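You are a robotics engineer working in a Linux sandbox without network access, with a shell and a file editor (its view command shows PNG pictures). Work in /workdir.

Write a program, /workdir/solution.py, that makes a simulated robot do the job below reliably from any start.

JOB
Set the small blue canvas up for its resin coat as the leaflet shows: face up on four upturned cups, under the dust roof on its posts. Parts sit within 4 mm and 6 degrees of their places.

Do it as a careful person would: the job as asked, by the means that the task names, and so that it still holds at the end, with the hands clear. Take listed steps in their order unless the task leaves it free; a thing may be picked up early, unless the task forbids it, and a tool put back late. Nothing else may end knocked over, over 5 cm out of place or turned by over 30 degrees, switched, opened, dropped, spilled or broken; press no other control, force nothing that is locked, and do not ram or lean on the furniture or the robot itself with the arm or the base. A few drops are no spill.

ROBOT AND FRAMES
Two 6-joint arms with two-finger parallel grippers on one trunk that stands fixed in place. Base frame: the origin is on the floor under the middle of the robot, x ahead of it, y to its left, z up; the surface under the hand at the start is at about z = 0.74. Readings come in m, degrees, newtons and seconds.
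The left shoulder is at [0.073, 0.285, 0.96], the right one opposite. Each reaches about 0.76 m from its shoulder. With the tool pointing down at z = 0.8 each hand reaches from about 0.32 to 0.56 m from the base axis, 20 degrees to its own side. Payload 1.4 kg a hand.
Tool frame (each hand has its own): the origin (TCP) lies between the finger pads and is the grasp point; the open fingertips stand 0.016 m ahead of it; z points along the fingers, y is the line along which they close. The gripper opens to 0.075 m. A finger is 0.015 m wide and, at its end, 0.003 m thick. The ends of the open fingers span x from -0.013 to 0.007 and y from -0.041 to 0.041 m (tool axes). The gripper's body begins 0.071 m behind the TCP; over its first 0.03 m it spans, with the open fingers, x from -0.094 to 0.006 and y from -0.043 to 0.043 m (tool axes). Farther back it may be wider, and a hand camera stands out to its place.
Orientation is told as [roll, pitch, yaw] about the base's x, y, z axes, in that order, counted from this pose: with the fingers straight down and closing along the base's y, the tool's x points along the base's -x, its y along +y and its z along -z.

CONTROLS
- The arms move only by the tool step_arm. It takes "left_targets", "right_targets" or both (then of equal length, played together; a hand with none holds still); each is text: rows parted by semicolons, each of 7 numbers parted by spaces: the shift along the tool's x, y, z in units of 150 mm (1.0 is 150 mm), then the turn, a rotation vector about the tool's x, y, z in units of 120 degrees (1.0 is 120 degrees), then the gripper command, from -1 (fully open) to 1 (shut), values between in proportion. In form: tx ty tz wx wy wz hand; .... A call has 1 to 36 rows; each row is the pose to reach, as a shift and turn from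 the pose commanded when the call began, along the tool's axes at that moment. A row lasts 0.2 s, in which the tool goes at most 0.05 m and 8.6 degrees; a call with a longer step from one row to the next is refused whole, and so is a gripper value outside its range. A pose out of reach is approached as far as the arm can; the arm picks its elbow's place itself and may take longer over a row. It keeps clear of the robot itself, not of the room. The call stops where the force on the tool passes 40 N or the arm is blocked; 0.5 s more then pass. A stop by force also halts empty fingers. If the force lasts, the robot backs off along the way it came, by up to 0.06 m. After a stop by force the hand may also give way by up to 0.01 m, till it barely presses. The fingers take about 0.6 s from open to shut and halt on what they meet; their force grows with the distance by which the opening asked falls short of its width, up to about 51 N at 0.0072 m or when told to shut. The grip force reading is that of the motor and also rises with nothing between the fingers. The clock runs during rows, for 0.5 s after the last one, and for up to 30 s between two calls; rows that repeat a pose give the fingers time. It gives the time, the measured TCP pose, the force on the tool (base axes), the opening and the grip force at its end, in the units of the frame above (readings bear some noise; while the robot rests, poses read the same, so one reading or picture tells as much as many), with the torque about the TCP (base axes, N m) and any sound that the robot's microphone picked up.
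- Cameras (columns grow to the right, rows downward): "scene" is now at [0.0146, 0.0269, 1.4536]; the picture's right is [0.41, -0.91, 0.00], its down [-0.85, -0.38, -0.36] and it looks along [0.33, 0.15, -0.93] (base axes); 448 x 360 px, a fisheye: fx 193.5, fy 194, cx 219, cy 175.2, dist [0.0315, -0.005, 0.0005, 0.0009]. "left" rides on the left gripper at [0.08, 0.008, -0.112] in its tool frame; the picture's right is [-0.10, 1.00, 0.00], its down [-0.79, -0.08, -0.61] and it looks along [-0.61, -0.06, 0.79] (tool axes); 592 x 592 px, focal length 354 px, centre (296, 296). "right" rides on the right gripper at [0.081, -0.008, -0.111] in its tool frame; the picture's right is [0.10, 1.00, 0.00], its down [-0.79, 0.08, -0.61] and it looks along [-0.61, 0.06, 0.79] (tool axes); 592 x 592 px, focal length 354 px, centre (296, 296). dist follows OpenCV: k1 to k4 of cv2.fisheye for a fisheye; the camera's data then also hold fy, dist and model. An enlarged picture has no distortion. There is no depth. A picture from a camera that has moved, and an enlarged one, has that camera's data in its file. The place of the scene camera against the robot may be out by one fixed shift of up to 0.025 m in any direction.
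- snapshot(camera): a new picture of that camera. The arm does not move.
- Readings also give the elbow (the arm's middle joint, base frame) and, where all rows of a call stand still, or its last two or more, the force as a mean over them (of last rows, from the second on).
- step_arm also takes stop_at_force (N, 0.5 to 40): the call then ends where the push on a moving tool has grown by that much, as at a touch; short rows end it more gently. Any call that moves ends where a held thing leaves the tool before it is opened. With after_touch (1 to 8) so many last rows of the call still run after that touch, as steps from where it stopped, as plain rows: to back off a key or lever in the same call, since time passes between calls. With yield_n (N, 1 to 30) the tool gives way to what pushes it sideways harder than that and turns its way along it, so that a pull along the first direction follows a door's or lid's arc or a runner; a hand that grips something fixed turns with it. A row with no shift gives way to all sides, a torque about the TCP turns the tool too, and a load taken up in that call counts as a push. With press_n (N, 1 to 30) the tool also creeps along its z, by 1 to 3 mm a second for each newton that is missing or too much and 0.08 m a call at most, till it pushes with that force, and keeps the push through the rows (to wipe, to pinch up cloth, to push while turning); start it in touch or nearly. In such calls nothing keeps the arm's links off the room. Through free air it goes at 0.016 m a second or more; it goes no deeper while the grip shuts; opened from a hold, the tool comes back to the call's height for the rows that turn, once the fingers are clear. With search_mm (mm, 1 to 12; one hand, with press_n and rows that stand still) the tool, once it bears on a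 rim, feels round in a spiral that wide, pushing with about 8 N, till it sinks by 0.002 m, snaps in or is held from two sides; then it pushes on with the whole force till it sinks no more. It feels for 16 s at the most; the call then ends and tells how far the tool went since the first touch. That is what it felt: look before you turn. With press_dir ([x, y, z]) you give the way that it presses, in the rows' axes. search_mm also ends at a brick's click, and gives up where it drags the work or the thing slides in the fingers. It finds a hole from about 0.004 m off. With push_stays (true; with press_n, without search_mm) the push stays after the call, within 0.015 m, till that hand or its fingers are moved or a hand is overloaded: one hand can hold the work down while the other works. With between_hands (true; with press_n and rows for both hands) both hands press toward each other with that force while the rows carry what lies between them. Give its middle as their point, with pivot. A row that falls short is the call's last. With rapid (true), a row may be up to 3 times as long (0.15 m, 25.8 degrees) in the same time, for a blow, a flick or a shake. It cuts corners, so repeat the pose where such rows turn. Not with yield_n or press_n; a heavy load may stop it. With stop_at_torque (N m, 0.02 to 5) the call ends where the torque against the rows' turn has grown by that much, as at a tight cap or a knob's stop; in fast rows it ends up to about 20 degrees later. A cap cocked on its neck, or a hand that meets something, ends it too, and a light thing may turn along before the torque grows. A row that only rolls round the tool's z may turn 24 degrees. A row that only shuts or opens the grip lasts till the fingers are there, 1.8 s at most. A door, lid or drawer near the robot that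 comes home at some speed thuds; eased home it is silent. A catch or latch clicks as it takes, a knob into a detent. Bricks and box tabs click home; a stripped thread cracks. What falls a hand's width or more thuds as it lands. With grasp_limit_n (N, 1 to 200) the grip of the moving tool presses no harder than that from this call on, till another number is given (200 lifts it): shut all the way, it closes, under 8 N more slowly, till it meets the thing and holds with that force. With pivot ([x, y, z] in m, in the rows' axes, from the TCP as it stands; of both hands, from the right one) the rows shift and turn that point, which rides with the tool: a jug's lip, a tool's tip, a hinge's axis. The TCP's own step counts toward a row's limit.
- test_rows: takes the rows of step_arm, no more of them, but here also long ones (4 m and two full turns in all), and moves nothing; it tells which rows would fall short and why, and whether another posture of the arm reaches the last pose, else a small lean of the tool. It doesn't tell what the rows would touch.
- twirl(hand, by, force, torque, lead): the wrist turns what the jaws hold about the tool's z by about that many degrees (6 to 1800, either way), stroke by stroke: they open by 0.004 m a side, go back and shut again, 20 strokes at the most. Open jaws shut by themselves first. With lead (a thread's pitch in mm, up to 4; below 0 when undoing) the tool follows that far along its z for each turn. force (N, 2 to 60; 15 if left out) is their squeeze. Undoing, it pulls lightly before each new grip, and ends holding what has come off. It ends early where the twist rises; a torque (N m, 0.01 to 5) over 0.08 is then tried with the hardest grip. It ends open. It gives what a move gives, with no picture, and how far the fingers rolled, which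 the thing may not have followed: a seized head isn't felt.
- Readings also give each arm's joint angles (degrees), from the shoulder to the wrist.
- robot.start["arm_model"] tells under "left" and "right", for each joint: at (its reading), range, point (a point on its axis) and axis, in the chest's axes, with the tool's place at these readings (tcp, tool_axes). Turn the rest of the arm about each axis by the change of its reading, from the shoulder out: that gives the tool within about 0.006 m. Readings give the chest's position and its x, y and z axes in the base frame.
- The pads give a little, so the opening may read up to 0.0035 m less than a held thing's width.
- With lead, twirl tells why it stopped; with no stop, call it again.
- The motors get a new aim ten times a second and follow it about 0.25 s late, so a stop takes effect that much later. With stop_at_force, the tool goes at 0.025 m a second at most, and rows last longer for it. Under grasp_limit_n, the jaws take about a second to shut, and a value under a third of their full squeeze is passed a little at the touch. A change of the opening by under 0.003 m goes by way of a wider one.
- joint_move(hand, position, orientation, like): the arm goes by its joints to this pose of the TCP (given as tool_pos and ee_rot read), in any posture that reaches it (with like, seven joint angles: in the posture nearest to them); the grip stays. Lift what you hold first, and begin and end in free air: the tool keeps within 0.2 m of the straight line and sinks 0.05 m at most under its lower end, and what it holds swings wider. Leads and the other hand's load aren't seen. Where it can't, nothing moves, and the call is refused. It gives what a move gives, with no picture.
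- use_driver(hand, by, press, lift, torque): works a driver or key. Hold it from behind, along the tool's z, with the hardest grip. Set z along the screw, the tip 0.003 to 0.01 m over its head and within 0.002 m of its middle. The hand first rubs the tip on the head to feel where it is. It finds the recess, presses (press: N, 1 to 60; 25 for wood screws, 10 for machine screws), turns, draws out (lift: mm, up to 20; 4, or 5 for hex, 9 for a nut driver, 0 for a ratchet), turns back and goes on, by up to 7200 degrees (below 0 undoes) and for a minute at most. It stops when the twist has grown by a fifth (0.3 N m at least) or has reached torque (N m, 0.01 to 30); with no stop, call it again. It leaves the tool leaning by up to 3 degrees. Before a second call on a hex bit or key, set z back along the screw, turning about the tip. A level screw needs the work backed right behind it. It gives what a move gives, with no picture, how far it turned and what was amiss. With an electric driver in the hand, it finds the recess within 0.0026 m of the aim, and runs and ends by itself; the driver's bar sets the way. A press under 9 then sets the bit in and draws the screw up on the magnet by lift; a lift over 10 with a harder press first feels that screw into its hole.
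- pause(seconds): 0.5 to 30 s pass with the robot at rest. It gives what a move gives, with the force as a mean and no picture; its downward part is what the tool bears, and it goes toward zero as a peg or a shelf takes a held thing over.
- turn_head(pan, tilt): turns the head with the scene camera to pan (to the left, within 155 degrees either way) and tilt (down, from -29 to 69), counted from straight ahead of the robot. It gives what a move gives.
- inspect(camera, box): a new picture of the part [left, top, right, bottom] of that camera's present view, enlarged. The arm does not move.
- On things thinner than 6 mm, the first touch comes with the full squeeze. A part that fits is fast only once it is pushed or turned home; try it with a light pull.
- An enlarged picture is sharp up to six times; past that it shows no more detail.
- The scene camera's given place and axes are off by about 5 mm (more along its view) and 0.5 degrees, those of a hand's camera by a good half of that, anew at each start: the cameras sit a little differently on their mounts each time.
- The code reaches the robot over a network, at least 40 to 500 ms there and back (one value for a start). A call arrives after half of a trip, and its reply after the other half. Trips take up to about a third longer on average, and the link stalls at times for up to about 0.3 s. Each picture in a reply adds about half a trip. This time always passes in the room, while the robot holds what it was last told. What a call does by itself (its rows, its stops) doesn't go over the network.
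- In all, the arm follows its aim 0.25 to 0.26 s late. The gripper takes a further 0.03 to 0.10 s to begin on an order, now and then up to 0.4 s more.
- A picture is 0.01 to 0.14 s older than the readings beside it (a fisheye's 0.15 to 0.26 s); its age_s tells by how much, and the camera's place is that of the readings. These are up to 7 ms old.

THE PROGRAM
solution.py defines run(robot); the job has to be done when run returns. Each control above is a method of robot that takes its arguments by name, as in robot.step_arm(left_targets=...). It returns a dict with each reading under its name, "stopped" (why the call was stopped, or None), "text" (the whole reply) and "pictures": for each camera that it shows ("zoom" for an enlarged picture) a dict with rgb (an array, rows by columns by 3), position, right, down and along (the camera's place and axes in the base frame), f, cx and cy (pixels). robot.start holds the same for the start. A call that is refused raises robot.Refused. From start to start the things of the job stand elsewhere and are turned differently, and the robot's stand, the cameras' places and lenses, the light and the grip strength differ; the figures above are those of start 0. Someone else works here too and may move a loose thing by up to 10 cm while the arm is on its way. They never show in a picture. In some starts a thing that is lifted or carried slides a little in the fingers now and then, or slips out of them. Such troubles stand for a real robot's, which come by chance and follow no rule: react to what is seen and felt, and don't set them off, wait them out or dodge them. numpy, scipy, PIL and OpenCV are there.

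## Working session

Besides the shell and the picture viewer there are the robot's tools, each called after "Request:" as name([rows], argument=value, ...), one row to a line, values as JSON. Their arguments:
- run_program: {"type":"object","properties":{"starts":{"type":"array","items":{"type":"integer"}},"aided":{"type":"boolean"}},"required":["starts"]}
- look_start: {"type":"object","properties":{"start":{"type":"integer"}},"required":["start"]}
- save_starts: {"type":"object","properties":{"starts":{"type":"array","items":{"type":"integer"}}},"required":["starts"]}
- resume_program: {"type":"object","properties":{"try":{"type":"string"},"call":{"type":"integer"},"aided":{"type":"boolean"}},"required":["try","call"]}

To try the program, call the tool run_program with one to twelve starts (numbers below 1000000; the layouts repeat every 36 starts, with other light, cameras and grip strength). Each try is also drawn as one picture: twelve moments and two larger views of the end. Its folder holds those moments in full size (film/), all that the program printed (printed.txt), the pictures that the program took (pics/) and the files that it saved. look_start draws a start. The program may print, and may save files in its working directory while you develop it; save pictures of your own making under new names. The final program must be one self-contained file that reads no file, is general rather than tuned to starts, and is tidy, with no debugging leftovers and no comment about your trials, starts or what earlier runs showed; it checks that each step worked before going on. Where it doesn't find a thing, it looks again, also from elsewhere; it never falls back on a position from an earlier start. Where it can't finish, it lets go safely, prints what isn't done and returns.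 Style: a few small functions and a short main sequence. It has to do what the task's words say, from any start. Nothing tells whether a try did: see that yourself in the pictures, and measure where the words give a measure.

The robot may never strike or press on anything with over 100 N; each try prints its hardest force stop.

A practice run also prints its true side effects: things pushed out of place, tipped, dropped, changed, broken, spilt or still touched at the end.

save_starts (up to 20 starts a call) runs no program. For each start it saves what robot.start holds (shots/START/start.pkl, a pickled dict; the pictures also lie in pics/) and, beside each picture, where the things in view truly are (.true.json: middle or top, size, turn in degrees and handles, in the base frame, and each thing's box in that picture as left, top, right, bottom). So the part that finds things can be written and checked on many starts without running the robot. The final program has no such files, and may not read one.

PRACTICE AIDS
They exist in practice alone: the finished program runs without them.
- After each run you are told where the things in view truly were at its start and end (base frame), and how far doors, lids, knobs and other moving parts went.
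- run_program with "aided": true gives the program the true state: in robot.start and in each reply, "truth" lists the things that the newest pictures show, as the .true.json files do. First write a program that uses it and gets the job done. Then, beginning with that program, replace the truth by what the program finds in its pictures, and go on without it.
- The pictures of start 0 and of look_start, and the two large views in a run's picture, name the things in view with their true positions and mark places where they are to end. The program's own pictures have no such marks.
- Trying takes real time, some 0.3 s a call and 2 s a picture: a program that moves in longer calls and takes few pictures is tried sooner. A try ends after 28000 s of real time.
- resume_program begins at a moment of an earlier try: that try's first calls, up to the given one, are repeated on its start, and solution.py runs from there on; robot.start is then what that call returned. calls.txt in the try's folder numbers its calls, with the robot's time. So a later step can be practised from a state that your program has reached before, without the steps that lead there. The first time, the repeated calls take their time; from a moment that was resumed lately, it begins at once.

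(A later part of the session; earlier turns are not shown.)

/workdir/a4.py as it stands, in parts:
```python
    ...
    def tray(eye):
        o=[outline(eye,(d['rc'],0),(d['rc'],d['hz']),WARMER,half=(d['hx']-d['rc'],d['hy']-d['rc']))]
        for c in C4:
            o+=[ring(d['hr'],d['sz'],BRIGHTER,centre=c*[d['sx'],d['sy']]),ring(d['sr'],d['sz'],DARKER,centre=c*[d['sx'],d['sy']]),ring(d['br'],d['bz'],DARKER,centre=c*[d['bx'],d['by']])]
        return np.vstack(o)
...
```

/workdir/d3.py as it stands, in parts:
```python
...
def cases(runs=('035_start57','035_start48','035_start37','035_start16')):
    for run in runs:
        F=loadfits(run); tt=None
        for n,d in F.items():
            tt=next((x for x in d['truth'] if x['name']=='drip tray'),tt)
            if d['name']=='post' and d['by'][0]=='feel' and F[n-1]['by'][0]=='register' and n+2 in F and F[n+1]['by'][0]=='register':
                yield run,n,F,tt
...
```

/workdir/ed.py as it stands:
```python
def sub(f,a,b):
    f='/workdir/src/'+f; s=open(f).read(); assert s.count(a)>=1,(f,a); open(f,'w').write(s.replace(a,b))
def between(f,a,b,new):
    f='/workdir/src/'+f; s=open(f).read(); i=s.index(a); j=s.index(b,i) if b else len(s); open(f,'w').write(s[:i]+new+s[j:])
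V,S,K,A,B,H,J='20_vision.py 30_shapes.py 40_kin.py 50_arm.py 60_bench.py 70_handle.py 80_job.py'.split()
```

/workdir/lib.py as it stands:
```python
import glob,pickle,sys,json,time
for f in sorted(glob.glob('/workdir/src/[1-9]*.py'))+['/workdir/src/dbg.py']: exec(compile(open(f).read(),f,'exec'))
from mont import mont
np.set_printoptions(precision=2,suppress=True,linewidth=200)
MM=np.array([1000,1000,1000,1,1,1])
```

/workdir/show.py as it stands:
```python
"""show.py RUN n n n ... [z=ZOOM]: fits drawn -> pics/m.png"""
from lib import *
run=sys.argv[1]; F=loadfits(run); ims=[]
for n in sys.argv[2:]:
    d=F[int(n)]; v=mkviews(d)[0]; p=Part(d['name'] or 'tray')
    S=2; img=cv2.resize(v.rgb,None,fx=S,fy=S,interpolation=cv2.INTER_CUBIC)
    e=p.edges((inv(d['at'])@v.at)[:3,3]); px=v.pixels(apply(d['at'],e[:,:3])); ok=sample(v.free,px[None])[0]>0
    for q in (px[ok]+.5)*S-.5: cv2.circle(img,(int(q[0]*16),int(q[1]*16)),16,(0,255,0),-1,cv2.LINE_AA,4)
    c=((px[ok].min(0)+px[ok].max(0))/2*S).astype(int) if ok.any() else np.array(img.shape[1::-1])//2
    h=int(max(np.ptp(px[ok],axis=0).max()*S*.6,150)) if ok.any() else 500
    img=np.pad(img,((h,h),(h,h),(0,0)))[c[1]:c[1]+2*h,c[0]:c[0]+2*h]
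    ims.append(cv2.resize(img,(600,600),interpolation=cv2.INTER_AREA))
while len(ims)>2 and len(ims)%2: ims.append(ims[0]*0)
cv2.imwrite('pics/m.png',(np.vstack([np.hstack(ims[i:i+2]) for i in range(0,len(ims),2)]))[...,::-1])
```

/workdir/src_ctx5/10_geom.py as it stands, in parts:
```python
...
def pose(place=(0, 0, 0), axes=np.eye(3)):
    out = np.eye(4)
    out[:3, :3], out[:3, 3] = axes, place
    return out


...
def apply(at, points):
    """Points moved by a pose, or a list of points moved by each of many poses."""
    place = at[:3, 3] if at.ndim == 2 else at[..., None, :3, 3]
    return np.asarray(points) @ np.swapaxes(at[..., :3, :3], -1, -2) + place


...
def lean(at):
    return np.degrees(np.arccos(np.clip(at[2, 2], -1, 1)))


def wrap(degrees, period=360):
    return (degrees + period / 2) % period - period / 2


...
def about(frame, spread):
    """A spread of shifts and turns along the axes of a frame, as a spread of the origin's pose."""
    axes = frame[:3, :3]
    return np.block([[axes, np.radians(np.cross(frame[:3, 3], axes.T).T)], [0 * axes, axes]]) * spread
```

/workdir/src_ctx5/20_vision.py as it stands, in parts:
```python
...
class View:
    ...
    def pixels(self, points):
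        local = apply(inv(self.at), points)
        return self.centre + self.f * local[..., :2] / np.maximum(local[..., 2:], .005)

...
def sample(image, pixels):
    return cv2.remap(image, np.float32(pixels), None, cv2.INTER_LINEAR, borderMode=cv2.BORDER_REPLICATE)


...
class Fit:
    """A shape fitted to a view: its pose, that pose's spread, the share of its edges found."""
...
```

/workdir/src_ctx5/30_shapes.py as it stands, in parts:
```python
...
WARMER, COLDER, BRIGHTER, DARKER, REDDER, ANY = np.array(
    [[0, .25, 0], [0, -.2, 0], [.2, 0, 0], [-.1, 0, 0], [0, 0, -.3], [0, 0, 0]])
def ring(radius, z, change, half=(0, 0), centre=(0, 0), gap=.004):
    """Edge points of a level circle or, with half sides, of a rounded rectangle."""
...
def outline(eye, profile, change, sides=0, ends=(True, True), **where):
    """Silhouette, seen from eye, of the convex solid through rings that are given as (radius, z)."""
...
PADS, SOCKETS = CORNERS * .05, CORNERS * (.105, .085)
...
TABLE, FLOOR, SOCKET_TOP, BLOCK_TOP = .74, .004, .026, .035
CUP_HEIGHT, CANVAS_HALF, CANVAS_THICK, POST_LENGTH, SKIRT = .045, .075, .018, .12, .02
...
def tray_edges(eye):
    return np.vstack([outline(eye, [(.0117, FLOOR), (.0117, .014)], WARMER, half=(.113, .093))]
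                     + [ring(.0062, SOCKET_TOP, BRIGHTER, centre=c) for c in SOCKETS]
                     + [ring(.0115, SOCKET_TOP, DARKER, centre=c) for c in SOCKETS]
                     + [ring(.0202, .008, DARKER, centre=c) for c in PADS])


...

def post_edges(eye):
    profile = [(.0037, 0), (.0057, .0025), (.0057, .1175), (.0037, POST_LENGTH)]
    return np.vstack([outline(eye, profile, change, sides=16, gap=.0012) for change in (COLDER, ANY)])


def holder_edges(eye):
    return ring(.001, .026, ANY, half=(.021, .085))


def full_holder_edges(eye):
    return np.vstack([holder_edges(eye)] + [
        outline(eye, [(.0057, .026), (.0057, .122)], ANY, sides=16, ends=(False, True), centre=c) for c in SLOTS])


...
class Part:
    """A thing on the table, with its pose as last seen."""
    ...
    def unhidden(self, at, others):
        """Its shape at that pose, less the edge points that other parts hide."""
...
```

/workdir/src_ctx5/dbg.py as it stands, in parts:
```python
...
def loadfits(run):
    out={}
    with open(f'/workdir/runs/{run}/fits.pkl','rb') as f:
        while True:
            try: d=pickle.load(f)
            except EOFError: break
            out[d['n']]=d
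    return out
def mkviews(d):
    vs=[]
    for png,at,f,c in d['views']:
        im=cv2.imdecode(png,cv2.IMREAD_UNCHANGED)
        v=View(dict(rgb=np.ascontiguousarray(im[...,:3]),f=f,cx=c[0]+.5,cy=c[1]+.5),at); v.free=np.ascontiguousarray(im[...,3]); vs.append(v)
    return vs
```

View /workdir/pics/m.png

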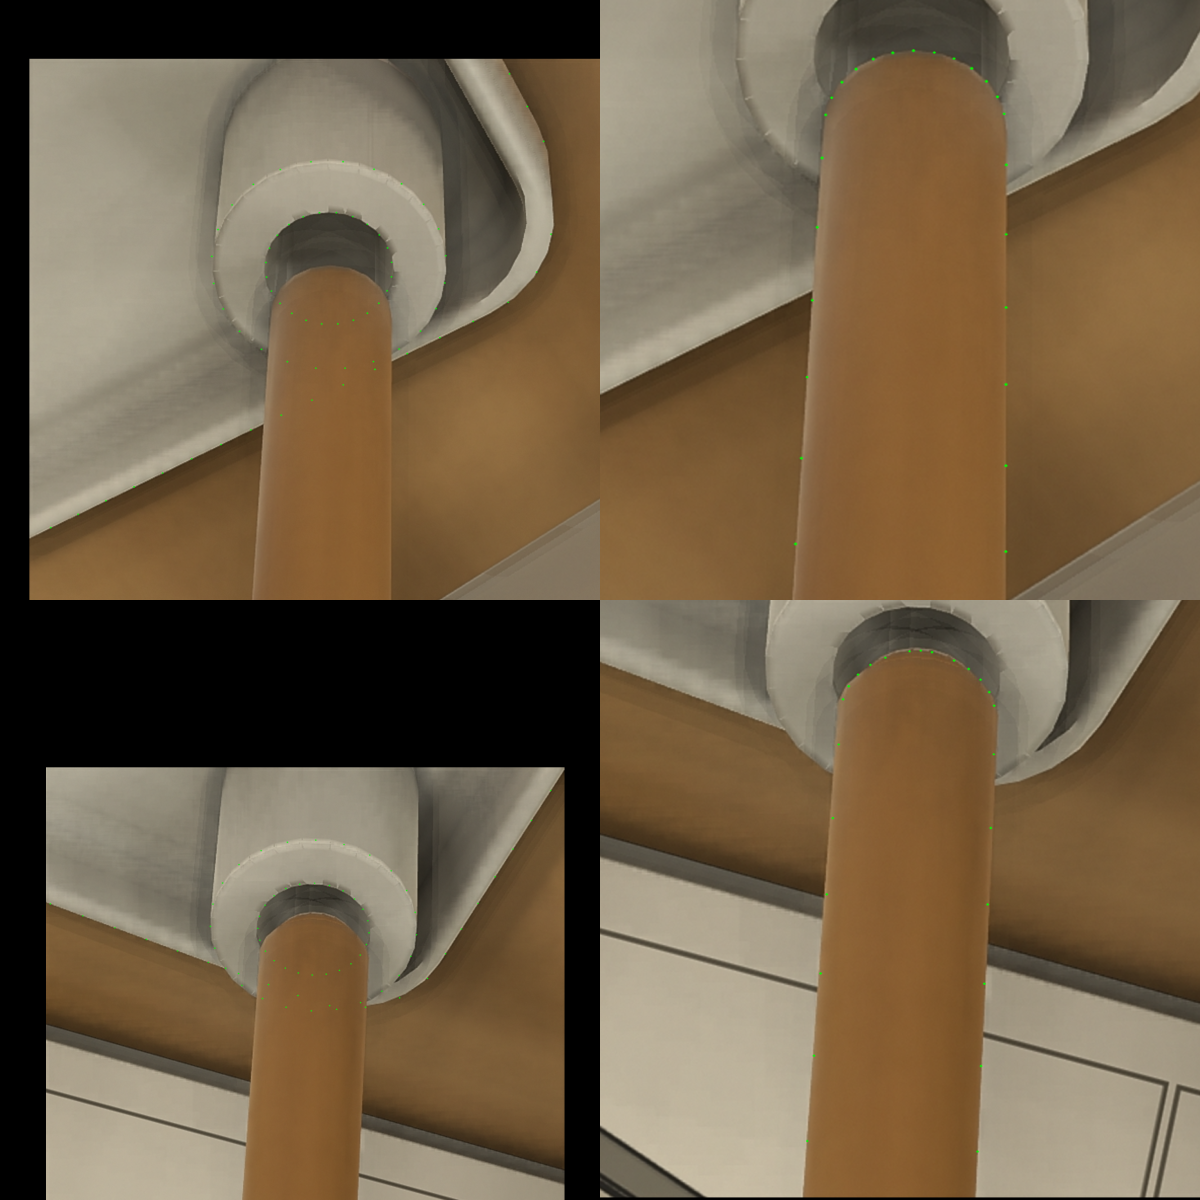

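```bash
cd /workdir && cat > d4.py <<'EOF'
from d3 import *
def widths(v,at,hs):
    """apparent full width (mm, at the pose's depth) at heights hs"""
    eye=(inv(at)@v.at)[:3,3]; s=np.cross([0,0,1],eye); s/=norm(s); out=[]
    for h in hs:
        u=np.arange(-.008,.008,.00002); P=np.array([0,0,h])+u[:,None]*s+np.linspace(-.002,.002,21)[:,None,None]*[0,0,1]
        c=sample(v.smooth,v.pixels(apply(at,P))).mean(0); g=norm(c[6:]-c[:-6],axis=1); uu=u[3:-3]
        l=uu[np.argmax(g*(uu<-.004))]; r=uu[np.argmax(g*(uu>.004))]; out.append((r-l)*500)
    return np.array(out)
if __name__=='__main__':
  for k,(run,n,F,tt) in enumerate(cases()):
    if k%2: continue
    ts=[x for x in F[n]['truth'] if x['name']=='roof post']; tray=F[n-1]['guess']; d=F[n+2]
    t=min(ts,key=lambda x:norm(np.array(x['centre'][:2])+tray[:2,3]-tt['centre'][:2]-d['at'][:2,3]))
    v=mkviews(d)[0]; cam=v.at[:3,3]; ray=d['at'][:3,3]-cam
    k_=(cam[2]-(t['centre'][2]-.06))/(cam[2]-d['at'][2,3])
    print(run[-2:],n,'f %.0f %.0f'%(F[n]['views'][0][2],v.f),'slope %.2f'%(norm(ray[:2])/-ray[2]),'relyaw %4.0f'%wrap(np.degrees(np.arctan2(ray[1],ray[0]))-t['yaw']),'k %.3f'%k_,'r',widths(v,d['at'],[.006,.012,.02,.03,.04])*k_,'lean %.1f %.1f'%(lean(F[n]['at']),lean(d['at'])),t['tilt'])
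EOF
python3 d4.py
```

```text
57 28 f 354 1257 slope 1.21 relyaw   89 k 1.045 r [6.01 5.94 5.99 6.02 5.95] lean 1.1 1.3 1
57 40 f 354 1399 slope 1.27 relyaw   89 k 1.080 r [5.96 6.07 6.02 6.11 6.14] lean 1.6 4.6 0
57 52 f 354 1363 slope 1.34 relyaw   88 k 1.100 r [6.   6.21 6.14 6.22 6.23] lean 0.6 2.2 1
57 66 f 354 1304 slope 1.38 relyaw   88 k 0.994 r [5.94 5.82 5.86 5.75 5.75] lean 5.3 7.8 2
57 78 f 354 1448 slope 1.05 relyaw   89 k 1.081 r [6.   5.91 5.97 6.02 6.03] lean 6.9 8.5 6
57 90 f 354 1428 slope 1.07 relyaw   89 k 1.061 r [5.88 5.9  5.94 5.99 5.98] lean 5.8 6.6 5
57 102 f 354 1390 slope 1.08 relyaw   89 k 1.066 r [5.89 5.9  5.99 6.   5.99] lean 5.8 7.3 5
48 29 f 354 1794 slope 0.89 relyaw   66 k 1.007 r [5.96 5.95 5.91 5.82 5.78] lean 4.7 0.7 7
48 41 f 354 1627 slope 0.88 relyaw   66 k 1.006 r [5.98 5.79 5.92 5.86 5.82] lean 4.6 2.2 8
48 62 f 354 1943 slope 0.60 relyaw   88 k 1.035 r [6.   5.99 5.94 5.89 5.86] lean 1.7 0.8 4
48 74 f 354 1943 slope 0.61 relyaw   88 k 1.034 r [5.96 5.95 5.93 5.9  5.86] lean 0.9 1.2 4
48 89 f 354 1943 slope 0.67 relyaw   87 k 1.042 r [5.95 5.96 5.95 5.95 5.95] lean 0.6 0.9 1
48 104 f 354 1943 slope 0.66 relyaw   87 k 1.035 r [5.94 5.93 5.94 5.9  5.89] lean 0.9 1.3 1
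48 116 f 354 1943 slope 0.67 relyaw   86 k 1.042 r [5.96 5.95 5.95 5.94 5.93] lean 1.0 1.1 1
48 128 f 354 1943 slope 0.67 relyaw   86 k 1.046 r [5.97 5.98 5.98 5.96 5.96] lean 0.8 0.8 1
37 29 f 354 1857 slope 1.08 relyaw   50 k 1.007 r [5.95 5.94 5.86 5.84 5.74] lean 2.0 5.3 2
37 50 f 354 1257 slope 1.17 relyaw   55 k 0.992 r [6.3  6.25 6.19 6.07 6.03] lean 3.4 2.8 0
37 76 f 354 1220 slope 1.15 relyaw   62 k 1.006 r [5.78 5.93 5.88 5.84 5.93] lean 2.8 2.6 0
37 96 f 354 1166 slope 1.26 relyaw   62 k 1.008 r [5.97 5.95 5.9  5.84 5.95] lean 1.7 2.4 0
37 108 f 354 1566 slope 1.22 relyaw   62 k 0.998 r [5.92 5.89 5.87 5.87 5.8 ] lean 1.0 3.7 1
16 29 f 354 1825 slope 0.77 relyaw   59 k 1.017 r [5.99 5.99 5.95 5.84 5.82] lean 4.8 1.2 7
16 47 f 354 1521 slope 0.79 relyaw   57 k 1.005 r [5.79 5.78 5.69 5.74 5.7 ] lean 4.9 2.6 6
16 59 f 354 1749 slope 0.89 relyaw   58 k 1.013 r [5.99 5.96 5.8  5.82 5.78] lean 0.6 3.5 3
16 74 f 354 1706 slope 0.81 relyaw   58 k 1.013 r [6.01 5.97 5.81 5.86 5.79] lean 2.8 1.1 6
16 95 f 354 1227 slope 1.11 relyaw   48 k 0.998 r [5.92 5.83 5.8  6.17 6.62] lean 3.0 6.9 1
16 122 f 354 1105 slope 1.28 relyaw   48 k 1.006 r [5.79 5.87 5.87 6.22 5.76] lean 2.6 2.0 0
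16 134 f 354 1532 slope 1.21 relyaw   48 k 0.992 r [5.87 5.85 5.69 5.76 5.71] lean 1.0 4.1 1
16 157 f 354 1428 slope 1.32 relyaw   53 k 0.993 r [5.94 5.93 5.89 5.9  5.84] lean 0.5 0.6 2
```

```bash
cd /workdir && cat > d5.py <<'EOF'
from d3 import *
C=[]
for k,(run,n,F,tt) in enumerate(cases()):
    ts=[x for x in F[n]['truth'] if x['name']=='roof post']; tray=F[n-1]['guess']
    t=min(ts,key=lambda x:norm(np.array(x['centre'][:2])+tray[:2,3]-tt['centre'][:2]-F[n]['at'][:2,3]))
    C.append((run,n,F[n-1],F[n],F[n+1],t))
def one(c,prof,changes=(COLDER,ANY),mult=1,show=False):
    run,n,d0,d1,d2,t=c
    parts=[Part(nm,at) for nm,at,me in d1['parts']]; part=next(p for p,x in zip(parts,d1['parts']) if x[2]); tray=parts[0]
    part.edges=lambda eye:np.vstack([outline(eye,prof,ch,sides=24,gap=.0012) for ch in changes])
    tray.edges=lambda eye:np.vstack([outline(eye, [(.0117, FLOOR), (.0117, .014)], WARMER, half=(.113, .093))]
                     + [ring(.00635, SOCKET_TOP, BRIGHTER, centre=c) for c in SOCKETS]
                     + [ring(.01155, SOCKET_TOP, DARKER, centre=c) for c in SOCKETS]
                     + [ring(.0202, .008, DARKER, centre=c) for c in PADS])
    v=mkviews(d1)[0]; vz=mkviews(d2)[0]; rel=inv(v.at)@d1['guess']; v.at=d0['views'][0][1]
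    def reg(v,m,dg):
        f=Fit(v,tray.unhidden(tray.at,parts),tray.at,about(inv(tray.at)@v.at,[m]*3+[dg]*3) if np.isscalar(m) else m)
        if f.share>.5: v.at=tray.at@inv(f.at)@v.at
        return f.spread
    sp=reg(v,.004,.5)
    a=Fit(v,part.unhidden(v.at@rel,parts),v.at@rel,d1['spread']); part.at=a.at
    vz.at=v.at; reg(vz,sp,0)
    g=vz.at@inv(v.at)@a.at
    b=Fit(vz,part.unhidden(g,parts),g,a.spread*mult)
    ez=lambda f:1000*(f.at[2,3]-t['centre'][2]+.06*np.cos(np.radians(t['tilt'])))
    r=[ez(a),ez(b),lean(a.at)-t['tilt'],lean(b.at)-t['tilt'],a.share,b.share]
    if show: print(run[-2:],n,np.round(r,1),t['tilt'])
    return r
def prof(r,e,h): return [(e,0),(r,h),(r,.12-h),(e,.12)]
def test(a):
    R=np.array([one(c,prof(*a[:3]),mult=a[3]) for c in C]); return a,np.median(R,0).round(2),R.std(0).round(2)[:4]
if __name__=='__main__':
    from multiprocessing import Pool
    for o in Pool(2).imap(test,[(.00597,.004,.0025,1),(.00597,.0048,.0012,1),(.00597,.0045,.0015,1),(.00597,.0045,.0015,2),(.0059,.0045,.0015,1),(.00597,.0055,.0005,1)]): print(*o)
EOF
time python3 d5.py
```

```text
(0.00597, 0.004, 0.0025, 1) [ 1.34  0.85 -0.14  0.05  0.85  0.81] [3.22 3.28 1.8  1.31]
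(0.00597, 0.0048, 0.0012, 1) [1.24 0.97 0.23 0.14 0.86 0.75] [3.01 2.92 2.31 2.25]
(0.00597, 0.0045, 0.0015, 1) [ 1.24  0.88  0.02 -0.09  0.86  0.75] [3.01 2.91 2.13 1.98]
(0.00597, 0.0045, 0.0015, 2) [1.24 0.91 0.02 0.29 0.86 0.75] [3.01 2.84 2.13 1.99]
(0.0059, 0.0045, 0.0015, 1) [1.43 1.48 0.17 0.32 0.86 0.78] [3.1  2.93 2.33 2.58]
(0.00597, 0.0055, 0.0005, 1) [ 1.23  0.88 -0.04 -0.01  0.84  0.74] [2.92 2.77 2.56 2.62]
real	2m21.505s
user	4m40.022s
sys	0m0.741s
```

```bash
cd /workdir && cat > d6.py <<'EOF'
from d5 import *
for c in C: one(c,prof(.00597,.004,.0025),show=True)
EOF
python3 d6.py | sed 's/  */ /g' | paste - - 
```

```text
57 28 [6.2 6. 0.8 1.3 0.9 0.5] 1	57 34 [10.1 9.9 2.1 1.3 0.7 0.5] 0
57 40 [8. 8.1 1.4 1.7 0.7 0.3] 0	57 46 [ 9. 9.1 -0.1 -0.3 0.7 0.3] 1
57 52 [4.4 4. 2. 1. 0.8 0.7] 1	57 58 [5. 4.8 3.7 3.8 0.7 0.6] 0
57 66 [0.3 0.2 3. 2.1 0.9 0.9] 2	57 72 [7. 7.6 1.4 1. 0.7 0.5] 5
57 78 [7.8 7.9 0.7 0.5 0.7 0.5] 6	57 84 [8. 8.1 1.3 1.1 0.6 0.4] 5
57 90 [7.4 7.5 1. 0.8 0.6 0.4] 5	57 96 [7.7 7.8 1. 1.3 0.6 0.4] 5
57 102 [7.8 7.7 0.9 0.7 0.6 0.4] 5	48 23 [1.3 0.5 1.6 0.4 1. 1. ] 0
48 29 [-2.7 -2.7 -1.7 -0.3 0.9 0.9] 7	48 35 [ 1.5 1.1 -2.1 -1.1 0.9 0.9] 8
48 41 [ 1. 0.7 -2.6 -0.8 0.9 0.8] 8	48 56 [ 3.1 1.2 0.3 -0.7 0.8 0.8] 1
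48 62 [ 3.2 1.4 -2.6 -1.1 0.8 0.8] 4	48 68 [ 3.1 1. -3.1 -1.5 0.9 0.8] 4
48 74 [ 3.3 1.2 -3.2 -1.4 0.9 0.8] 4	48 83 [ 8. 7.5 -0.4 -0.1 0.8 0.5] 5
48 89 [ 6.6 5.7 -0.4 -0.1 0.8 0.5] 1	48 98 [ 4.3 2.2 -1.2 -1.1 0.7 0.8] 2
48 104 [ 5.7 3.8 -0.3 0.8 0.8 0.6] 1	48 110 [ 3.2 1.2 0.3 -0.4 0.9 0.8] 1
48 116 [ 6.4 3.4 -0.1 1.6 0.7 0.8] 1	48 122 [7. 6.8 0.3 0.2 0.8 0.5] 1
48 128 [ 7.5 6.8 -0.1 -0. 0.8 0.6] 1	37 23 [1.9 1.2 4. 3.3 0.9 0.9] 0
37 29 [ 0.5 0.2 -0.7 -1.6 0.9 0.9] 2	37 35 [ 1.5 1. -0.1 -1.5 0.9 0.8] 2
37 50 [0.5 0.2 3.2 2.6 0.9 0.7] 0	37 56 [ 0.4 0.2 -0.7 -1. 0.9 0.7] 2
37 76 [ 0.1 -0.3 2.4 0.8 0.9 0.8] 0	37 82 [ 0.4 0.2 0.1 -0.1 0.9 1. ] 1
37 96 [0.5 0.2 1.3 0.7 0.9 0.9] 0	37 102 [-0. -0.2 -0.6 0.6 1. 1. ] 1
37 108 [ 0.3 0.1 -0.6 0. 1. 1. ] 1	16 23 [0.9 0.3 0.8 0.4 0.9 0.9] 1
16 29 [ 1.3 0.8 -1.7 -0.9 0.8 0.8] 7	16 35 [ 0.4 -0.1 -2.2 -1. 0.9 0.8] 7
16 47 [ 0.5 -0.1 -2.2 -1.9 0.8 0.8] 6	16 53 [ 1.3 0.8 -1.9 -1. 0.8 0.8] 3
16 59 [ 0.9 0.5 -1.8 -1.2 0.8 0.9] 3	16 68 [ 0.5 -0.2 -1.4 -0.6 0.8 0.7] 7
16 74 [ 0.7 0.1 -2.7 -2. 0.8 0.8] 6	16 80 [ 0. -0.4 -3. -2.5 0.8 0.9] 6
16 95 [ 0.4 -0.2 1.4 0.6 0.9 0.9] 1	16 101 [ 0.7 0. -2.8 -1.6 0.9 0.8] 7
16 122 [0.2 0.1 1.7 0.5 0.8 0.8] 0	16 128 [-0.2 -0.4 -0.6 0.7 0.9 0.9] 1
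16 134 [-0.3 -0.5 -0.4 0.4 0.9 0.9] 1	16 151 [0.3 0.4 1.9 1.4 0.9 0.9] 0
16 157 [-0.6 -0.6 -1.5 -1.2 0.9 0.9] 2	
```

```bash
cd /workdir && grep "fit40 \|fit41 \|fit39 \|register post" runs/035_start57/log.txt | sed 's/  */ /g' | cut -c1-170;  grep "fit128 \|fit127 \|register post" runs/035_start48/log.txt | sed 's/  */ /g' | cut -c1-170; python3 show.py 035_start57 40 39; cp pics/m.png /tmp/a.png; python3 show.py 035_start48 128 127; python3 -c "
import cv2,numpy as np
cv2.imwrite('/workdir/pics/m.png',np.vstack([cv2.imread('/tmp/a.png'),cv2.imread('/workdir/pics/m.png')]))"
```

```text
[35 84s] fit20 pick_from_above/register post sh 0.79 n 66 [ 341.3 -351.7 742.5] yaw -0.0 lean 0.6 d [-9.5 -2.3 -1.5] T [366, -341, 804] -92.0 0 E [-7.9 -2.3 -1.5]
[49 105s] fit25 pick_from_above/register post sh 0.85 n 68 [ 341.7 -351.6 744.1] yaw -0.0 lean 0.8 d [-9.1 -2.1 0.1] T [366, -341, 804] -92.0 0 E [-7.5 -1.8 0.1]
[51 108s] fit26 pick_from_above/register post sh 0.82 n 66 [ 352. -350.5 748.8] yaw -0.1 lean 0.5 d [ 1.2 -1.1 4.8] T [366, -341, 804] -92.0 0 E [ 2.2 -1.5 4.8]
[65 139s] fit39 feel/register tray sh 0.93 n 83 [347.5 18. 739.4] yaw 92.9 lean 0.1 d [ 0.2 -0.2 -0.6] T [364, 26, 753] -87.0 0 E [ 0.2 -0.2 -0.6]
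[65 139s] fit40 align/feel post sh 0.74 n 58 [426. 128.2 776.5] yaw 20.6 lean 1.6 d [-5.9 -1.6 1.6] T [453, 138, 828] -71.0 0 E [-8.7 -1.5 8.4]
[66 139s] fit41 feel/register tray sh 0.73 n 41 [346.8 18.1 740.8] yaw 92.7 lean 0.2 d [-0.5 -0. 0.8] T [364, 26, 753] -87.0 0 E [-0.5 0. 0.8]
[35 79s] fit20 pick_from_above/register post sh 0.97 n 83 [ 357.3 -437.3 744.4] yaw 0.0 lean 1.0 d [-6.8 0.2 0.4] T [366, -443, 804] -86.0 0 E [-5.7 -0.7 0.4]
[37 82s] fit21 pick_from_above/register post sh 0.88 n 76 [ 362.4 -437.6 743. ] yaw -0.0 lean 0.3 d [-1.6 -0.1 -1. ] T [366, -443, 804] -86.0 0 E [-0.7 -1.8 -1. ]
[75 154s] fit53 pick_from_above/register post sh 0.89 n 75 [ 401.3 -436.5 747.7] yaw 0.0 lean 0.9 d [-6.9 -2.5 3.7] T [411, -441, 804] -85.0 0 E [-7.2 -1.4 3.7]
[77 157s] fit54 pick_from_above/register post sh 0.86 n 72 [ 407.7 -434.9 742.5] yaw -0.0 lean 0.2 d [-0.4 -0.9 -1.5] T [411, -441, 804] -85.0 0 E [-0.6 -0.6 -1.5]
[153 295s] fit127 feel/register tray sh 0.90 n 189 [409.4 -33.8 738.9] yaw 85.7 lean 0.2 d [-0.2 1.1 -1.1] T [412, -42, 753] -94.0 0 E [-0.2 1. -1.1]
[153 295s] fit128 align/feel post sh 0.80 n 53 [332.5 76.2 774.1] yaw 49.6 lean 0.8 d [0.3 2.6 3.6] T [338, 73, 826] -32.0 1 E [-2.6 -4.5 8.1]
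```

View /workdir/pics/m.png

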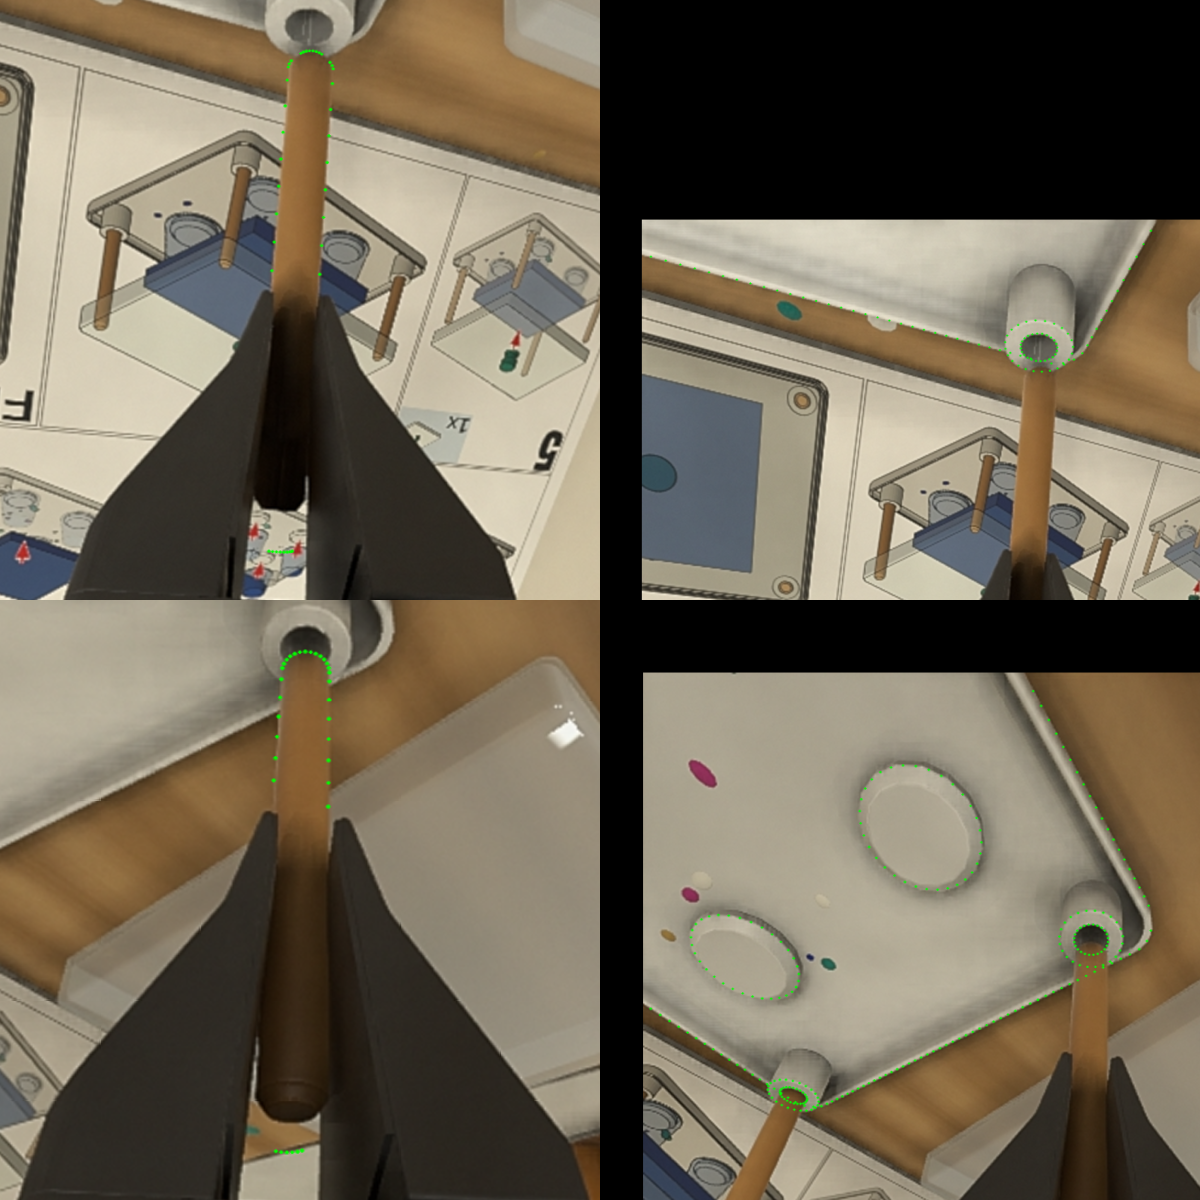

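```bash
cd /workdir && cat > /tmp/e.py <<'EOF'
import sys; sys.path.insert(0,'/workdir')
from ed import *
between(S,'def post_edges','def holder_edges','''def post_edges(eye):
    profile = [(.004, 0), (.006, .0025), (.006, .1175), (.004, POST_LENGTH)]
    edges = outline(eye, profile, COLDER, sides=24, gap=.0012)
    edges[edges[:, 2] > .117, 9:] = 2 * BRIGHTER  # the top end lies in the hand's shadow
    return np.vstack([edges, outline(eye, profile, ANY, sides=24, gap=.0012)])


''')
sub(S,'[(.0057, .026), (.0057, .122)]','[(.006, .026), (.006, .122)]')
sub(S,'ring(.0062,','ring(.00635,'); sub(S,'ring(.0115,','ring(.01155,')
EOF
python3 /tmp/e.py; sed -i 's/^    part.edges=lambda.*$//' d5.py; cat > d6.py <<'EOF'
from d5 import *
R=np.array([one(c,None) for c in C]); print(np.median(R,0),R.std(0))
for c,r in zip(C,R):
    if abs(r[1])>1.2 or abs(r[3])>2: print(c[0][-2:],c[1],r.round(1),c[5]['tilt'])
EOF
python3 d6.py | sed 's/  */ /g'; cat > d7.py <<'EOF'
from lay import *
for run in ('035_start57','035_start48','035_start37','035_start16','031_start57','031_start48'):
    F=loadfits(run); out=''
    for n,d in F.items():
        if d['name']=='post' and d['by'][:2]==['register','pick_from_above']:
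            parts=[Part(nm,at) for nm,at,me in d['parts']]; part=next(p for p,x in zip(parts,d['parts']) if x[2]); v=mkviews(d)[0]
            first=F[n-1]['by'][:2]!=d['by'][:2]
            if first: undo=pose(); corr=pose()
            v.at=corr@undo@v.at
            m=[.005,.005,.002] if first else [.002,.002,.001]
            f=Fit(v,part.unhidden(part.at,parts),part.at,about(inv(part.at)@pose(v.at[:3,3]),m+[.5]*3))
            undo=d['at']@inv(part.at); corr=part.at@inv(f.at)
            out+=f" {f.share:.2f}{((f.at-part.at)[:3,3]*1000).round(1)}"+(';' if not first else '')
    print(run[-11:],' '.join(out.split()))
EOF
python3 d7.py
```

```text
[1.4 0.46 0.26 0.13 0.88 0.84] [3.33 3.58 1.78 1.14 0.11 0.19]
57 28 [7.6 7.4 1.7 1.9 0.9 0.6] 1
57 34 [10.1 10. 1.9 1.7 0.6 0.5] 0
57 40 [9.1 9.1 1.9 2.5 0.6 0.5] 0
57 46 [8.9 9. 0.3 0.4 0.7 0.4] 1
57 52 [4.5 4.1 2. 0.8 0.8 0.7] 1
57 58 [5.9 5.6 3. 2.2 0.7 0.6] 0
57 72 [7.4 8. 1.6 1.2 0.7 0.5] 5
57 78 [ 9.7 10. 1. 1.1 0.6 0.4] 6
57 84 [10. 10.1 1.7 1.5 0.7 0.3] 5
57 90 [9.5 9.6 1.5 1.6 0.6 0.4] 5
57 96 [9.4 9.5 1.4 1.8 0.6 0.4] 5
57 102 [9.6 9.7 1.3 1.8 0.7 0.3] 5
48 29 [-2.7 -2.7 -1.4 0.6 0.9 0.9] 7
48 56 [ 3. 1.4 0.2 -0.9 0.8 0.7] 1
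48 98 [ 3.5 1.8 -1. -1.7 0.7 0.8] 2
37 23 [1.9 1.1 3.9 2.5 0.9 0.9] 0
37 50 [0.5 0. 3.2 2.2 0.9 0.7] 0
035_start57 0.84[-3.2 -2.9 -3.6] 0.82[-3.6 -2.6 -3.1] 1.00[ 1.1 -1.2 0.5];
035_start48 0.83[-0.1 -2.3 2.2] 0.92[-2.9 0.4 -4.1]; 0.96[-1.4 -2.3 -1.5] 0.99[ 0.3 -0.8 -0.6];
035_start37 0.80[ 0.4 -1.1 -2.3] 0.89[ 1.6 -3. 4.6]; 0.86[ 1.5 -1.3 2.1] 0.89[-1.1 -0.6 0.1]; 0.95[ 3.1 -1. 2.1] 0.96[-0.3 -1.5 0.5]; 0.99[ 3.9 -1.7 2.5] 1.00[-0.8 -1.6 0.6];
035_start16 0.82[ 3.1 -3.4 1.6] 0.84[-1.9 -0.7 -1.5]; 0.85[ 4.2 -3.5 2. ] 0.90[-2.2 -2.3 0.6]; 0.96[ 3. -3.6 2.6] 0.97[-1.1 -0.7 -0.4]; 1.00[ 4.1 -2.5 2.1] 0.98[-0.9 -2. 0.9];
031_start57 0.85[-2.4 -1.9 -3.4] 0.99[ 0.4 -1.2 1.1]; 0.97[-3.2 -2.9 -2.1] 0.99[ 0.1 0.3 -0.6]; 0.87[-4.2 -1. -2.6] 0.99[ 0.6 -0.9 -0.2]; 0.91[-3.4 -1.8 -2.2] 0.89[ 0.1 -0.1 -0.6];
031_start48 0.82[ 1.3 -4.3 4.3] 0.93[-3.9 0.5 -5.8]; 0.95[-2.1 -3.6 -0.9] 0.99[ 0.7 -0.2 -0.8]; 0.86[-1.7 -2.7 -1.5] 0.99[-0. -0.7 -0.7]; 0.94[-1. -2. -2.4] 0.94[ 0.6 -0.5 -0.1];
```

```bash
cd /workdir && python3 - <<'EOF'
s=open('d5.py').read()
s=s.replace("b=Fit(vz,part.unhidden(g,parts),g,a.spread*mult)","""ray=(inv(g)@vz.at)[:3,3]; ray/=norm(ray); pit=np.cross(ray,[0,0,1]); pit/=norm(pit)
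    sp={0:d1['spread'],1:np.c_[a.spread,np.r_[ray*.006,0,0,0]],2:np.c_[a.spread*2,np.r_[ray*.007,0,0,0],np.r_[0,0,0,pit*2]],3:np.c_[a.spread*3,np.r_[ray*.007,0,0,0]]}[mult]
    b=Fit(vz,part.unhidden(g,parts),g,sp)""")
open('d5.py','w').write(s)
EOF
cat > d6.py <<'EOF'
from d5 import *
def t(m): return np.array([one(c,None,mult=m) for c in C])
from multiprocessing import Pool
for m,R in enumerate(Pool(2).map(t,range(4))):
    print(m,np.median(R,0),R.std(0))
    print('; '.join(f"{c[0][-2:]}/{c[1]} {r[1]:.1f} {r[3]:.1f} {r[5]:.2f}" for c,r in zip(C,R) if abs(r[1])>1.5 or abs(r[3])>2.5))
EOF
python3 d6.py | sed 's/  */ /g'
```

```text
0 [ 1.4 -0.37 0.26 -0.38 0.88 0.84] [3.33 1.22 1.78 1.46 0.11 0.09]
57/52 3.1 1.8 0.69; 57/58 3.4 3.2 0.64; 57/66 -0.8 3.1 0.90; 48/29 -3.9 -0.9 0.89; 48/68 -0.6 -2.8 0.86; 48/74 -0.5 -2.6 0.81; 48/122 -1.5 0.2 0.81; 37/23 0.3 3.5 0.91; 37/50 -0.9 2.9 0.76; 37/76 -4.0 2.2 0.93; 37/96 -1.6 1.4 0.99; 16/122 -1.9 1.9 0.88; 16/128 -1.9 -0.1 0.92; 16/134 -1.8 -0.5 0.92; 16/151 -1.8 1.7 0.87
1 [ 1.4 -0.61 0.26 -0.06 0.88 0.84] [3.33 1.38 1.78 1.51 0.11 0.09]
57/28 1.5 2.1 0.87; 57/40 1.7 2.4 0.79; 57/52 2.9 1.9 0.69; 57/58 4.5 3.4 0.67; 57/66 -0.8 2.6 0.90; 57/90 1.7 1.6 0.72; 57/96 -0.5 2.5 0.67; 48/29 -3.8 -0.8 0.89; 48/122 -1.7 0.0 0.81; 37/23 0.3 3.3 0.91; 37/50 -1.8 2.6 0.78; 37/76 -3.5 1.4 0.87; 37/96 -1.6 0.8 1.00; 16/68 -2.0 -1.6 0.65; 16/122 -2.0 1.3 0.89; 16/128 -1.8 -0.1 0.92; 16/134 -2.0 -0.0 0.92
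2 [ 1.4 -0.34 0.26 -0.05 0.88 0.84] [3.33 1.44 1.78 1.25 0.11 0.09]
57/40 1.8 2.7 0.84; 57/52 3.7 -0.3 0.72; 57/58 3.4 4.3 0.64; 57/66 -0.8 2.9 0.90; 48/29 -3.6 -0.1 0.91; 48/122 -1.6 -0.2 0.81; 37/50 -2.9 0.4 0.81; 37/76 -4.3 0.9 0.93; 37/96 -2.1 1.6 0.93; 16/122 -3.7 0.7 1.00; 16/128 -1.7 1.3 0.94; 16/134 -1.6 0.8 0.94; 16/151 -2.6 2.2 0.96
3 [ 1.4 -0.41 0.26 -0.06 0.88 0.84] [3.33 1.31 1.78 1.37 0.11 0.08]
57/28 1.3 2.6 0.84; 57/40 1.9 2.8 0.81; 57/52 3.9 -0.6 0.73; 57/58 3.3 2.9 0.69; 48/29 -3.5 -0.1 0.91; 48/122 -1.5 -0.4 0.83; 37/50 -2.3 1.2 0.82; 37/76 -3.7 1.5 0.93; 37/96 -1.9 2.7 0.94; 16/122 -3.1 1.8 0.97; 16/128 -1.5 1.9 0.94; 16/151 -1.5 4.3 0.94
```

```bash
cd /workdir && python3 - <<'EOF'
s=open('d5.py').read()
s=s.replace("}[mult]\n    b=Fit(vz,part.unhidden(g,parts),g,sp)","""}[mult[0]]
    b=Fit(vz,part.unhidden(g,parts),g,sp); v.at=vz.at
    b=Fit(v,part.unhidden(g,parts),b.at,b.spread*mult[1])""")
open('d5.py','w').write(s)
EOF
sed -i 's/range(4))/[(0,1),(0,2),(1,1),(1,2)])/' d6.py; python3 d6.py | sed 's/  */ /g'
```

```text
0 [ 1.4 0.31 0.26 -0.19 0.88 0.89] [3.33 0.58 1.78 1.61 0.11 0.05]
57/52 0.6 6.1 0.89; 57/58 0.9 7.1 0.86; 48/29 -2.6 0.6 0.88; 37/76 -0.3 2.6 0.93
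1 [ 1.4 0.31 0.26 -0.01 0.88 0.89] [3.33 0.57 1.78 1.54 0.11 0.05]
57/52 0.6 6.0 0.89; 57/58 0.8 6.7 0.86; 48/29 -2.5 1.0 0.88; 37/76 -0.2 3.1 0.94; 16/128 -0.1 2.7 0.89
2 [ 1.4 0.32 0.26 -0. 0.88 0.89] [3.33 0.84 1.78 1.28 0.11 0.06]
57/52 0.6 5.4 0.89; 57/58 4.8 3.0 0.69; 48/29 -2.7 0.4 0.88; 37/23 1.1 2.5 0.88
3 [1.4 0.32 0.26 0.19 0.88 0.9 ] [3.33 0.88 1.78 1.22 0.11 0.06]
57/52 0.6 5.5 0.89; 57/58 5.2 2.0 0.72; 48/29 -2.5 0.8 0.88
```

```bash
cd /workdir; for r in 035_start16 035_start37 031_start48 031_start37; do echo $r; grep " roof sh\|sunk" runs/$r/log.txt | tail -n +2 | sed 's/  */ /g' | grep -v "sunk.* 74[0-9]" | cut -c1-170 | head -10; done
```

```text
035_start16
[229 434s] fit168 pick_from_above/register roof sh 0.87 n 164 [488.1 -11.3 741.8] yaw 168.8 lean 0.8 d [-0.3 5. 1.8] T [464, -14, 766] 168.0 0 E [-1.8 3.6 1.8]
[231 438s] fit169 pick_from_above/register roof sh 0.84 n 122 [489.1 -17.9 740.9] yaw 168.5 lean 0.2 d [ 0.6 -1.6 0.9] T [464, -14, 766] 168.0 0 E [-0.9 -2.6 0.9]
[237 458s] fit171 align/feel roof sh 0.44 n 44 [ 514. -293. 892.9] yaw 89.3 lean 1.9 d [0.1 0.3 0.1] T [487, -291, 917] 89.0 2 E [ 1.9 -0.7 1.9]
[238 458s] fit173 align/feel roof sh 0.34 n 62 [ 512.6 -292.6 892.9] yaw 89.2 lean 2.4 d [-1.4 0.4 0. ] T [487, -291, 917] 89.0 2 E [ 0.7 -0.5 1.9]
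[240 464s] fit175 align/feel roof sh 0.40 n 40 [ 519.5 -293.6 874.4] yaw 88.9 lean 0.1 d [0.2 0.3 0. ] T [492, -292, 899] 88.0 1 E [ 1.6 -0.3 1.4]
[241 464s] fit177 align/feel roof sh 0.34 n 61 [ 518.6 -293.1 874.4] yaw 88.9 lean 0.8 d [-0.9 0.5 -0. ] T [492, -292, 899] 88.0 1 E [ 0.7 -0.2 1.4]
[242 470s] sunk to [ 521.9 -293.6 845.7] yaw 88.7 lean 0.4
[251 480s] fit180 attempt/update roof sh 0.39 n 98 [ 521.7 -294.1 844. ] yaw 88.4 lean 0.0 d [ 0.6 -0.6 0. ] T [495, -292, 870] 88.0 0 E [ 0.6 -0.6 0. ]
[252 480s] fit181 update/refit roof sh 0.41 n 103 [ 521.4 -294. 844. ] yaw 88.4 lean 0.0 d [ 0.3 -0.5 0. ] T [495, -292, 870] 88.0 0 E [ 0.3 -0.5 0. ]
[253 480s] fit182 update/refit roof sh 0.40 n 100 [ 521.2 -294.2 844. ] yaw 88.4 lean 0.0 d [ 0.1 -0.6 0. ] T [495, -292, 870] 88.0 0 E [ 0.1 -0.6 0. ]
035_start37
[175 367s] fit120 pick_from_above/register roof sh 0.99 n 201 [454.6 33. 742.1] yaw 6.6 lean 0.8 d [-2.4 4.2 2.1] T [460, 43, 766] -173.0 0 E [-0.3 5.4 2.1]
[177 371s] fit121 pick_from_above/register roof sh 0.96 n 152 [458.6 26.9 740.6] yaw 6.0 lean 0.2 d [ 1.5 -1.9 0.6] T [460, 43, 766] -173.0 0 E [ 3.6 -0.4 0.6]
[183 391s] fit123 align/feel roof sh 0.36 n 40 [ 510.7 -263.4 891.5] yaw -88.8 lean 2.1 d [ 0.2 0. -0. ] T [515, -248, 916] 92.0 3 E [1.7 0.3 1.5]
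[195 416s] fit127 align/feel roof sh 0.39 n 43 [ 509.7 -265.2 889.3] yaw -89.0 lean 2.0 d [ 0.2 0.2 -0. ] T [514, -249, 914] 91.0 3 E [ 2.1 -0.4 1.3]
[207 442s] fit131 align/feel roof sh 0.37 n 41 [ 508.2 -263.7 889.4] yaw -89.1 lean 2.5 d [ 0.2 -0.5 -0.1] T [513, -247, 914] 91.0 3 E [ 1.8 -0.6 1.4]
031_start48
[173 367s] fit93 attempt/update roof sh 0.99 n 251 [392.5 243.2 740. ] yaw 6.8 lean 0.0 d [1.1 2.7 0. ] T [395, 236, 766] 7.0 0 E [0.7 0.1 0. ]
[174 367s] fit94 update/refit roof sh 0.98 n 247 [392.2 243.1 740. ] yaw 6.8 lean 0.0 d [0.7 2.6 0. ] T [395, 236, 766] 7.0 0 E [0.3 0. 0. ]
[175 367s] fit95 update/refit roof sh 0.98 n 247 [392.5 243.3 740. ] yaw 6.8 lean 0.0 d [1.1 2.8 0. ] T [395, 236, 766] 7.0 0 E [0.7 0.2 0. ]
[391 776s] fit238 pick_from_above/register roof sh 0.86 n 164 [391. 245.1 739.3] yaw 6.8 lean 0.6 d [-1.2 2. -0.7] T [395, 236, 766] 7.0 0 E [-1.4 1.6 -0.7]
[393 780s] fit239 pick_from_above/register roof sh 0.81 n 139 [392.6 244.3 739.8] yaw 7.0 lean 0.2 d [ 0.4 1.2 -0.2] T [395, 236, 766] 7.0 0 E [ 0.2 1. -0.2]
[399 799s] fit241 align/feel roof sh 0.50 n 66 [401.3 -29. 889.6] yaw -92.4 lean 1.8 d [ 0.5 -0.6 -0.1] T [404, -34, 914] -94.0 3 E [ 0.1 -1.4 1.6]
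[400 799s] fit243 align/feel roof sh 0.36 n 55 [402.4 -25.5 889.6] yaw -93.5 lean 1.6 d [ 1.1 3.5 -0. ] T [404, -34, 914] -94.0 3 E [0.9 2.1 1.6]
[402 804s] fit245 align/feel roof sh 0.78 n 104 [406.3 -35.2 877.2] yaw -94.7 lean 3.6 d [ 0.8 1.5 -0.4] T [409, -43, 902] -95.0 4 E [ 0.5 -0.9 1.2]
[403 804s] fit247 align/feel roof sh 0.44 n 68 [404.8 -33.1 877.2] yaw -95.1 lean 4.1 d [-1.4 2. 0. ] T [409, -43, 902] -95.0 4 E [-0.7 1.1 1.2]
[404 811s] sunk to [410. -41.5 849. ] yaw -94.9 lean 2.2
031_start37
[313 651s] fit189 pick_from_above/register roof sh 0.98 n 196 [454.1 32.6 742.2] yaw 6.5 lean 0.7 d [-2.8 3.9 2.2] T [460, 43, 766] -173.0 0 E [-0.9 5.5 2.2]
[315 655s] fit190 pick_from_above/register roof sh 0.96 n 155 [457.9 28.2 740.8] yaw 6.1 lean 0.3 d [ 1. -0.5 0.8] T [460, 43, 766] -173.0 0 E [2.8 1.3 0.8]
[321 674s] fit192 align/feel roof sh 0.45 n 48 [ 504.5 -265.2 887.7] yaw -88.9 lean 2.1 d [ 0.3 0.5 -0. ] T [509, -249, 912] 91.0 3 E [1.4 0. 1.7]
[322 674s] fit194 align/feel roof sh 0.50 n 89 [ 503.3 -264.7 887.7] yaw -88.7 lean 2.5 d [-1.2 0.5 0. ] T [509, -249, 912] 91.0 3 E [0.4 0.3 1.7]
[324 680s] fit196 align/feel roof sh 0.44 n 47 [ 515.1 -265.9 878.1] yaw -89.4 lean 0.6 d [ 0.3 0.5 -0. ] T [519, -250, 903] 91.0 0 E [0.9 0.5 1.1]
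[325 680s] fit198 align/feel roof sh 0.47 n 85 [ 513.5 -265.2 878.1] yaw -89.1 lean 0.4 d [-1.6 0.6 -0. ] T [519, -250, 903] 91.0 0 E [-0.6 0.8 1.1]
[326 688s] sunk to [ 515.7 -265.2 845.4] yaw -89.2 lean 0.6
[335 697s] fit201 attempt/update roof sh 0.47 n 119 [ 516.8 -265.5 844. ] yaw -89.5 lean 0.0 d [2.7 0.7 0. ] T [521, -250, 870] 91.0 0 E [0.7 0.7 0. ]
[336 697s] fit202 update/refit roof sh 0.49 n 123 [ 516.8 -265.7 844. ] yaw -89.6 lean 0.0 d [2.8 0.5 0. ] T [521, -250, 870] 91.0 0 E [0.8 0.5 0. ]
[337 697s] fit203 update/refit roof sh 0.49 n 124 [ 516.6 -265.9 844. ] yaw -89.6 lean 0.0 d [2.5 0.3 0. ] T [521, -250, 870] 91.0 0 E [0.5 0.3 0. ]
```

```bash
cd /workdir && python3 show.py 035_start16 175 177 181 169
```

```text
(no output)
```

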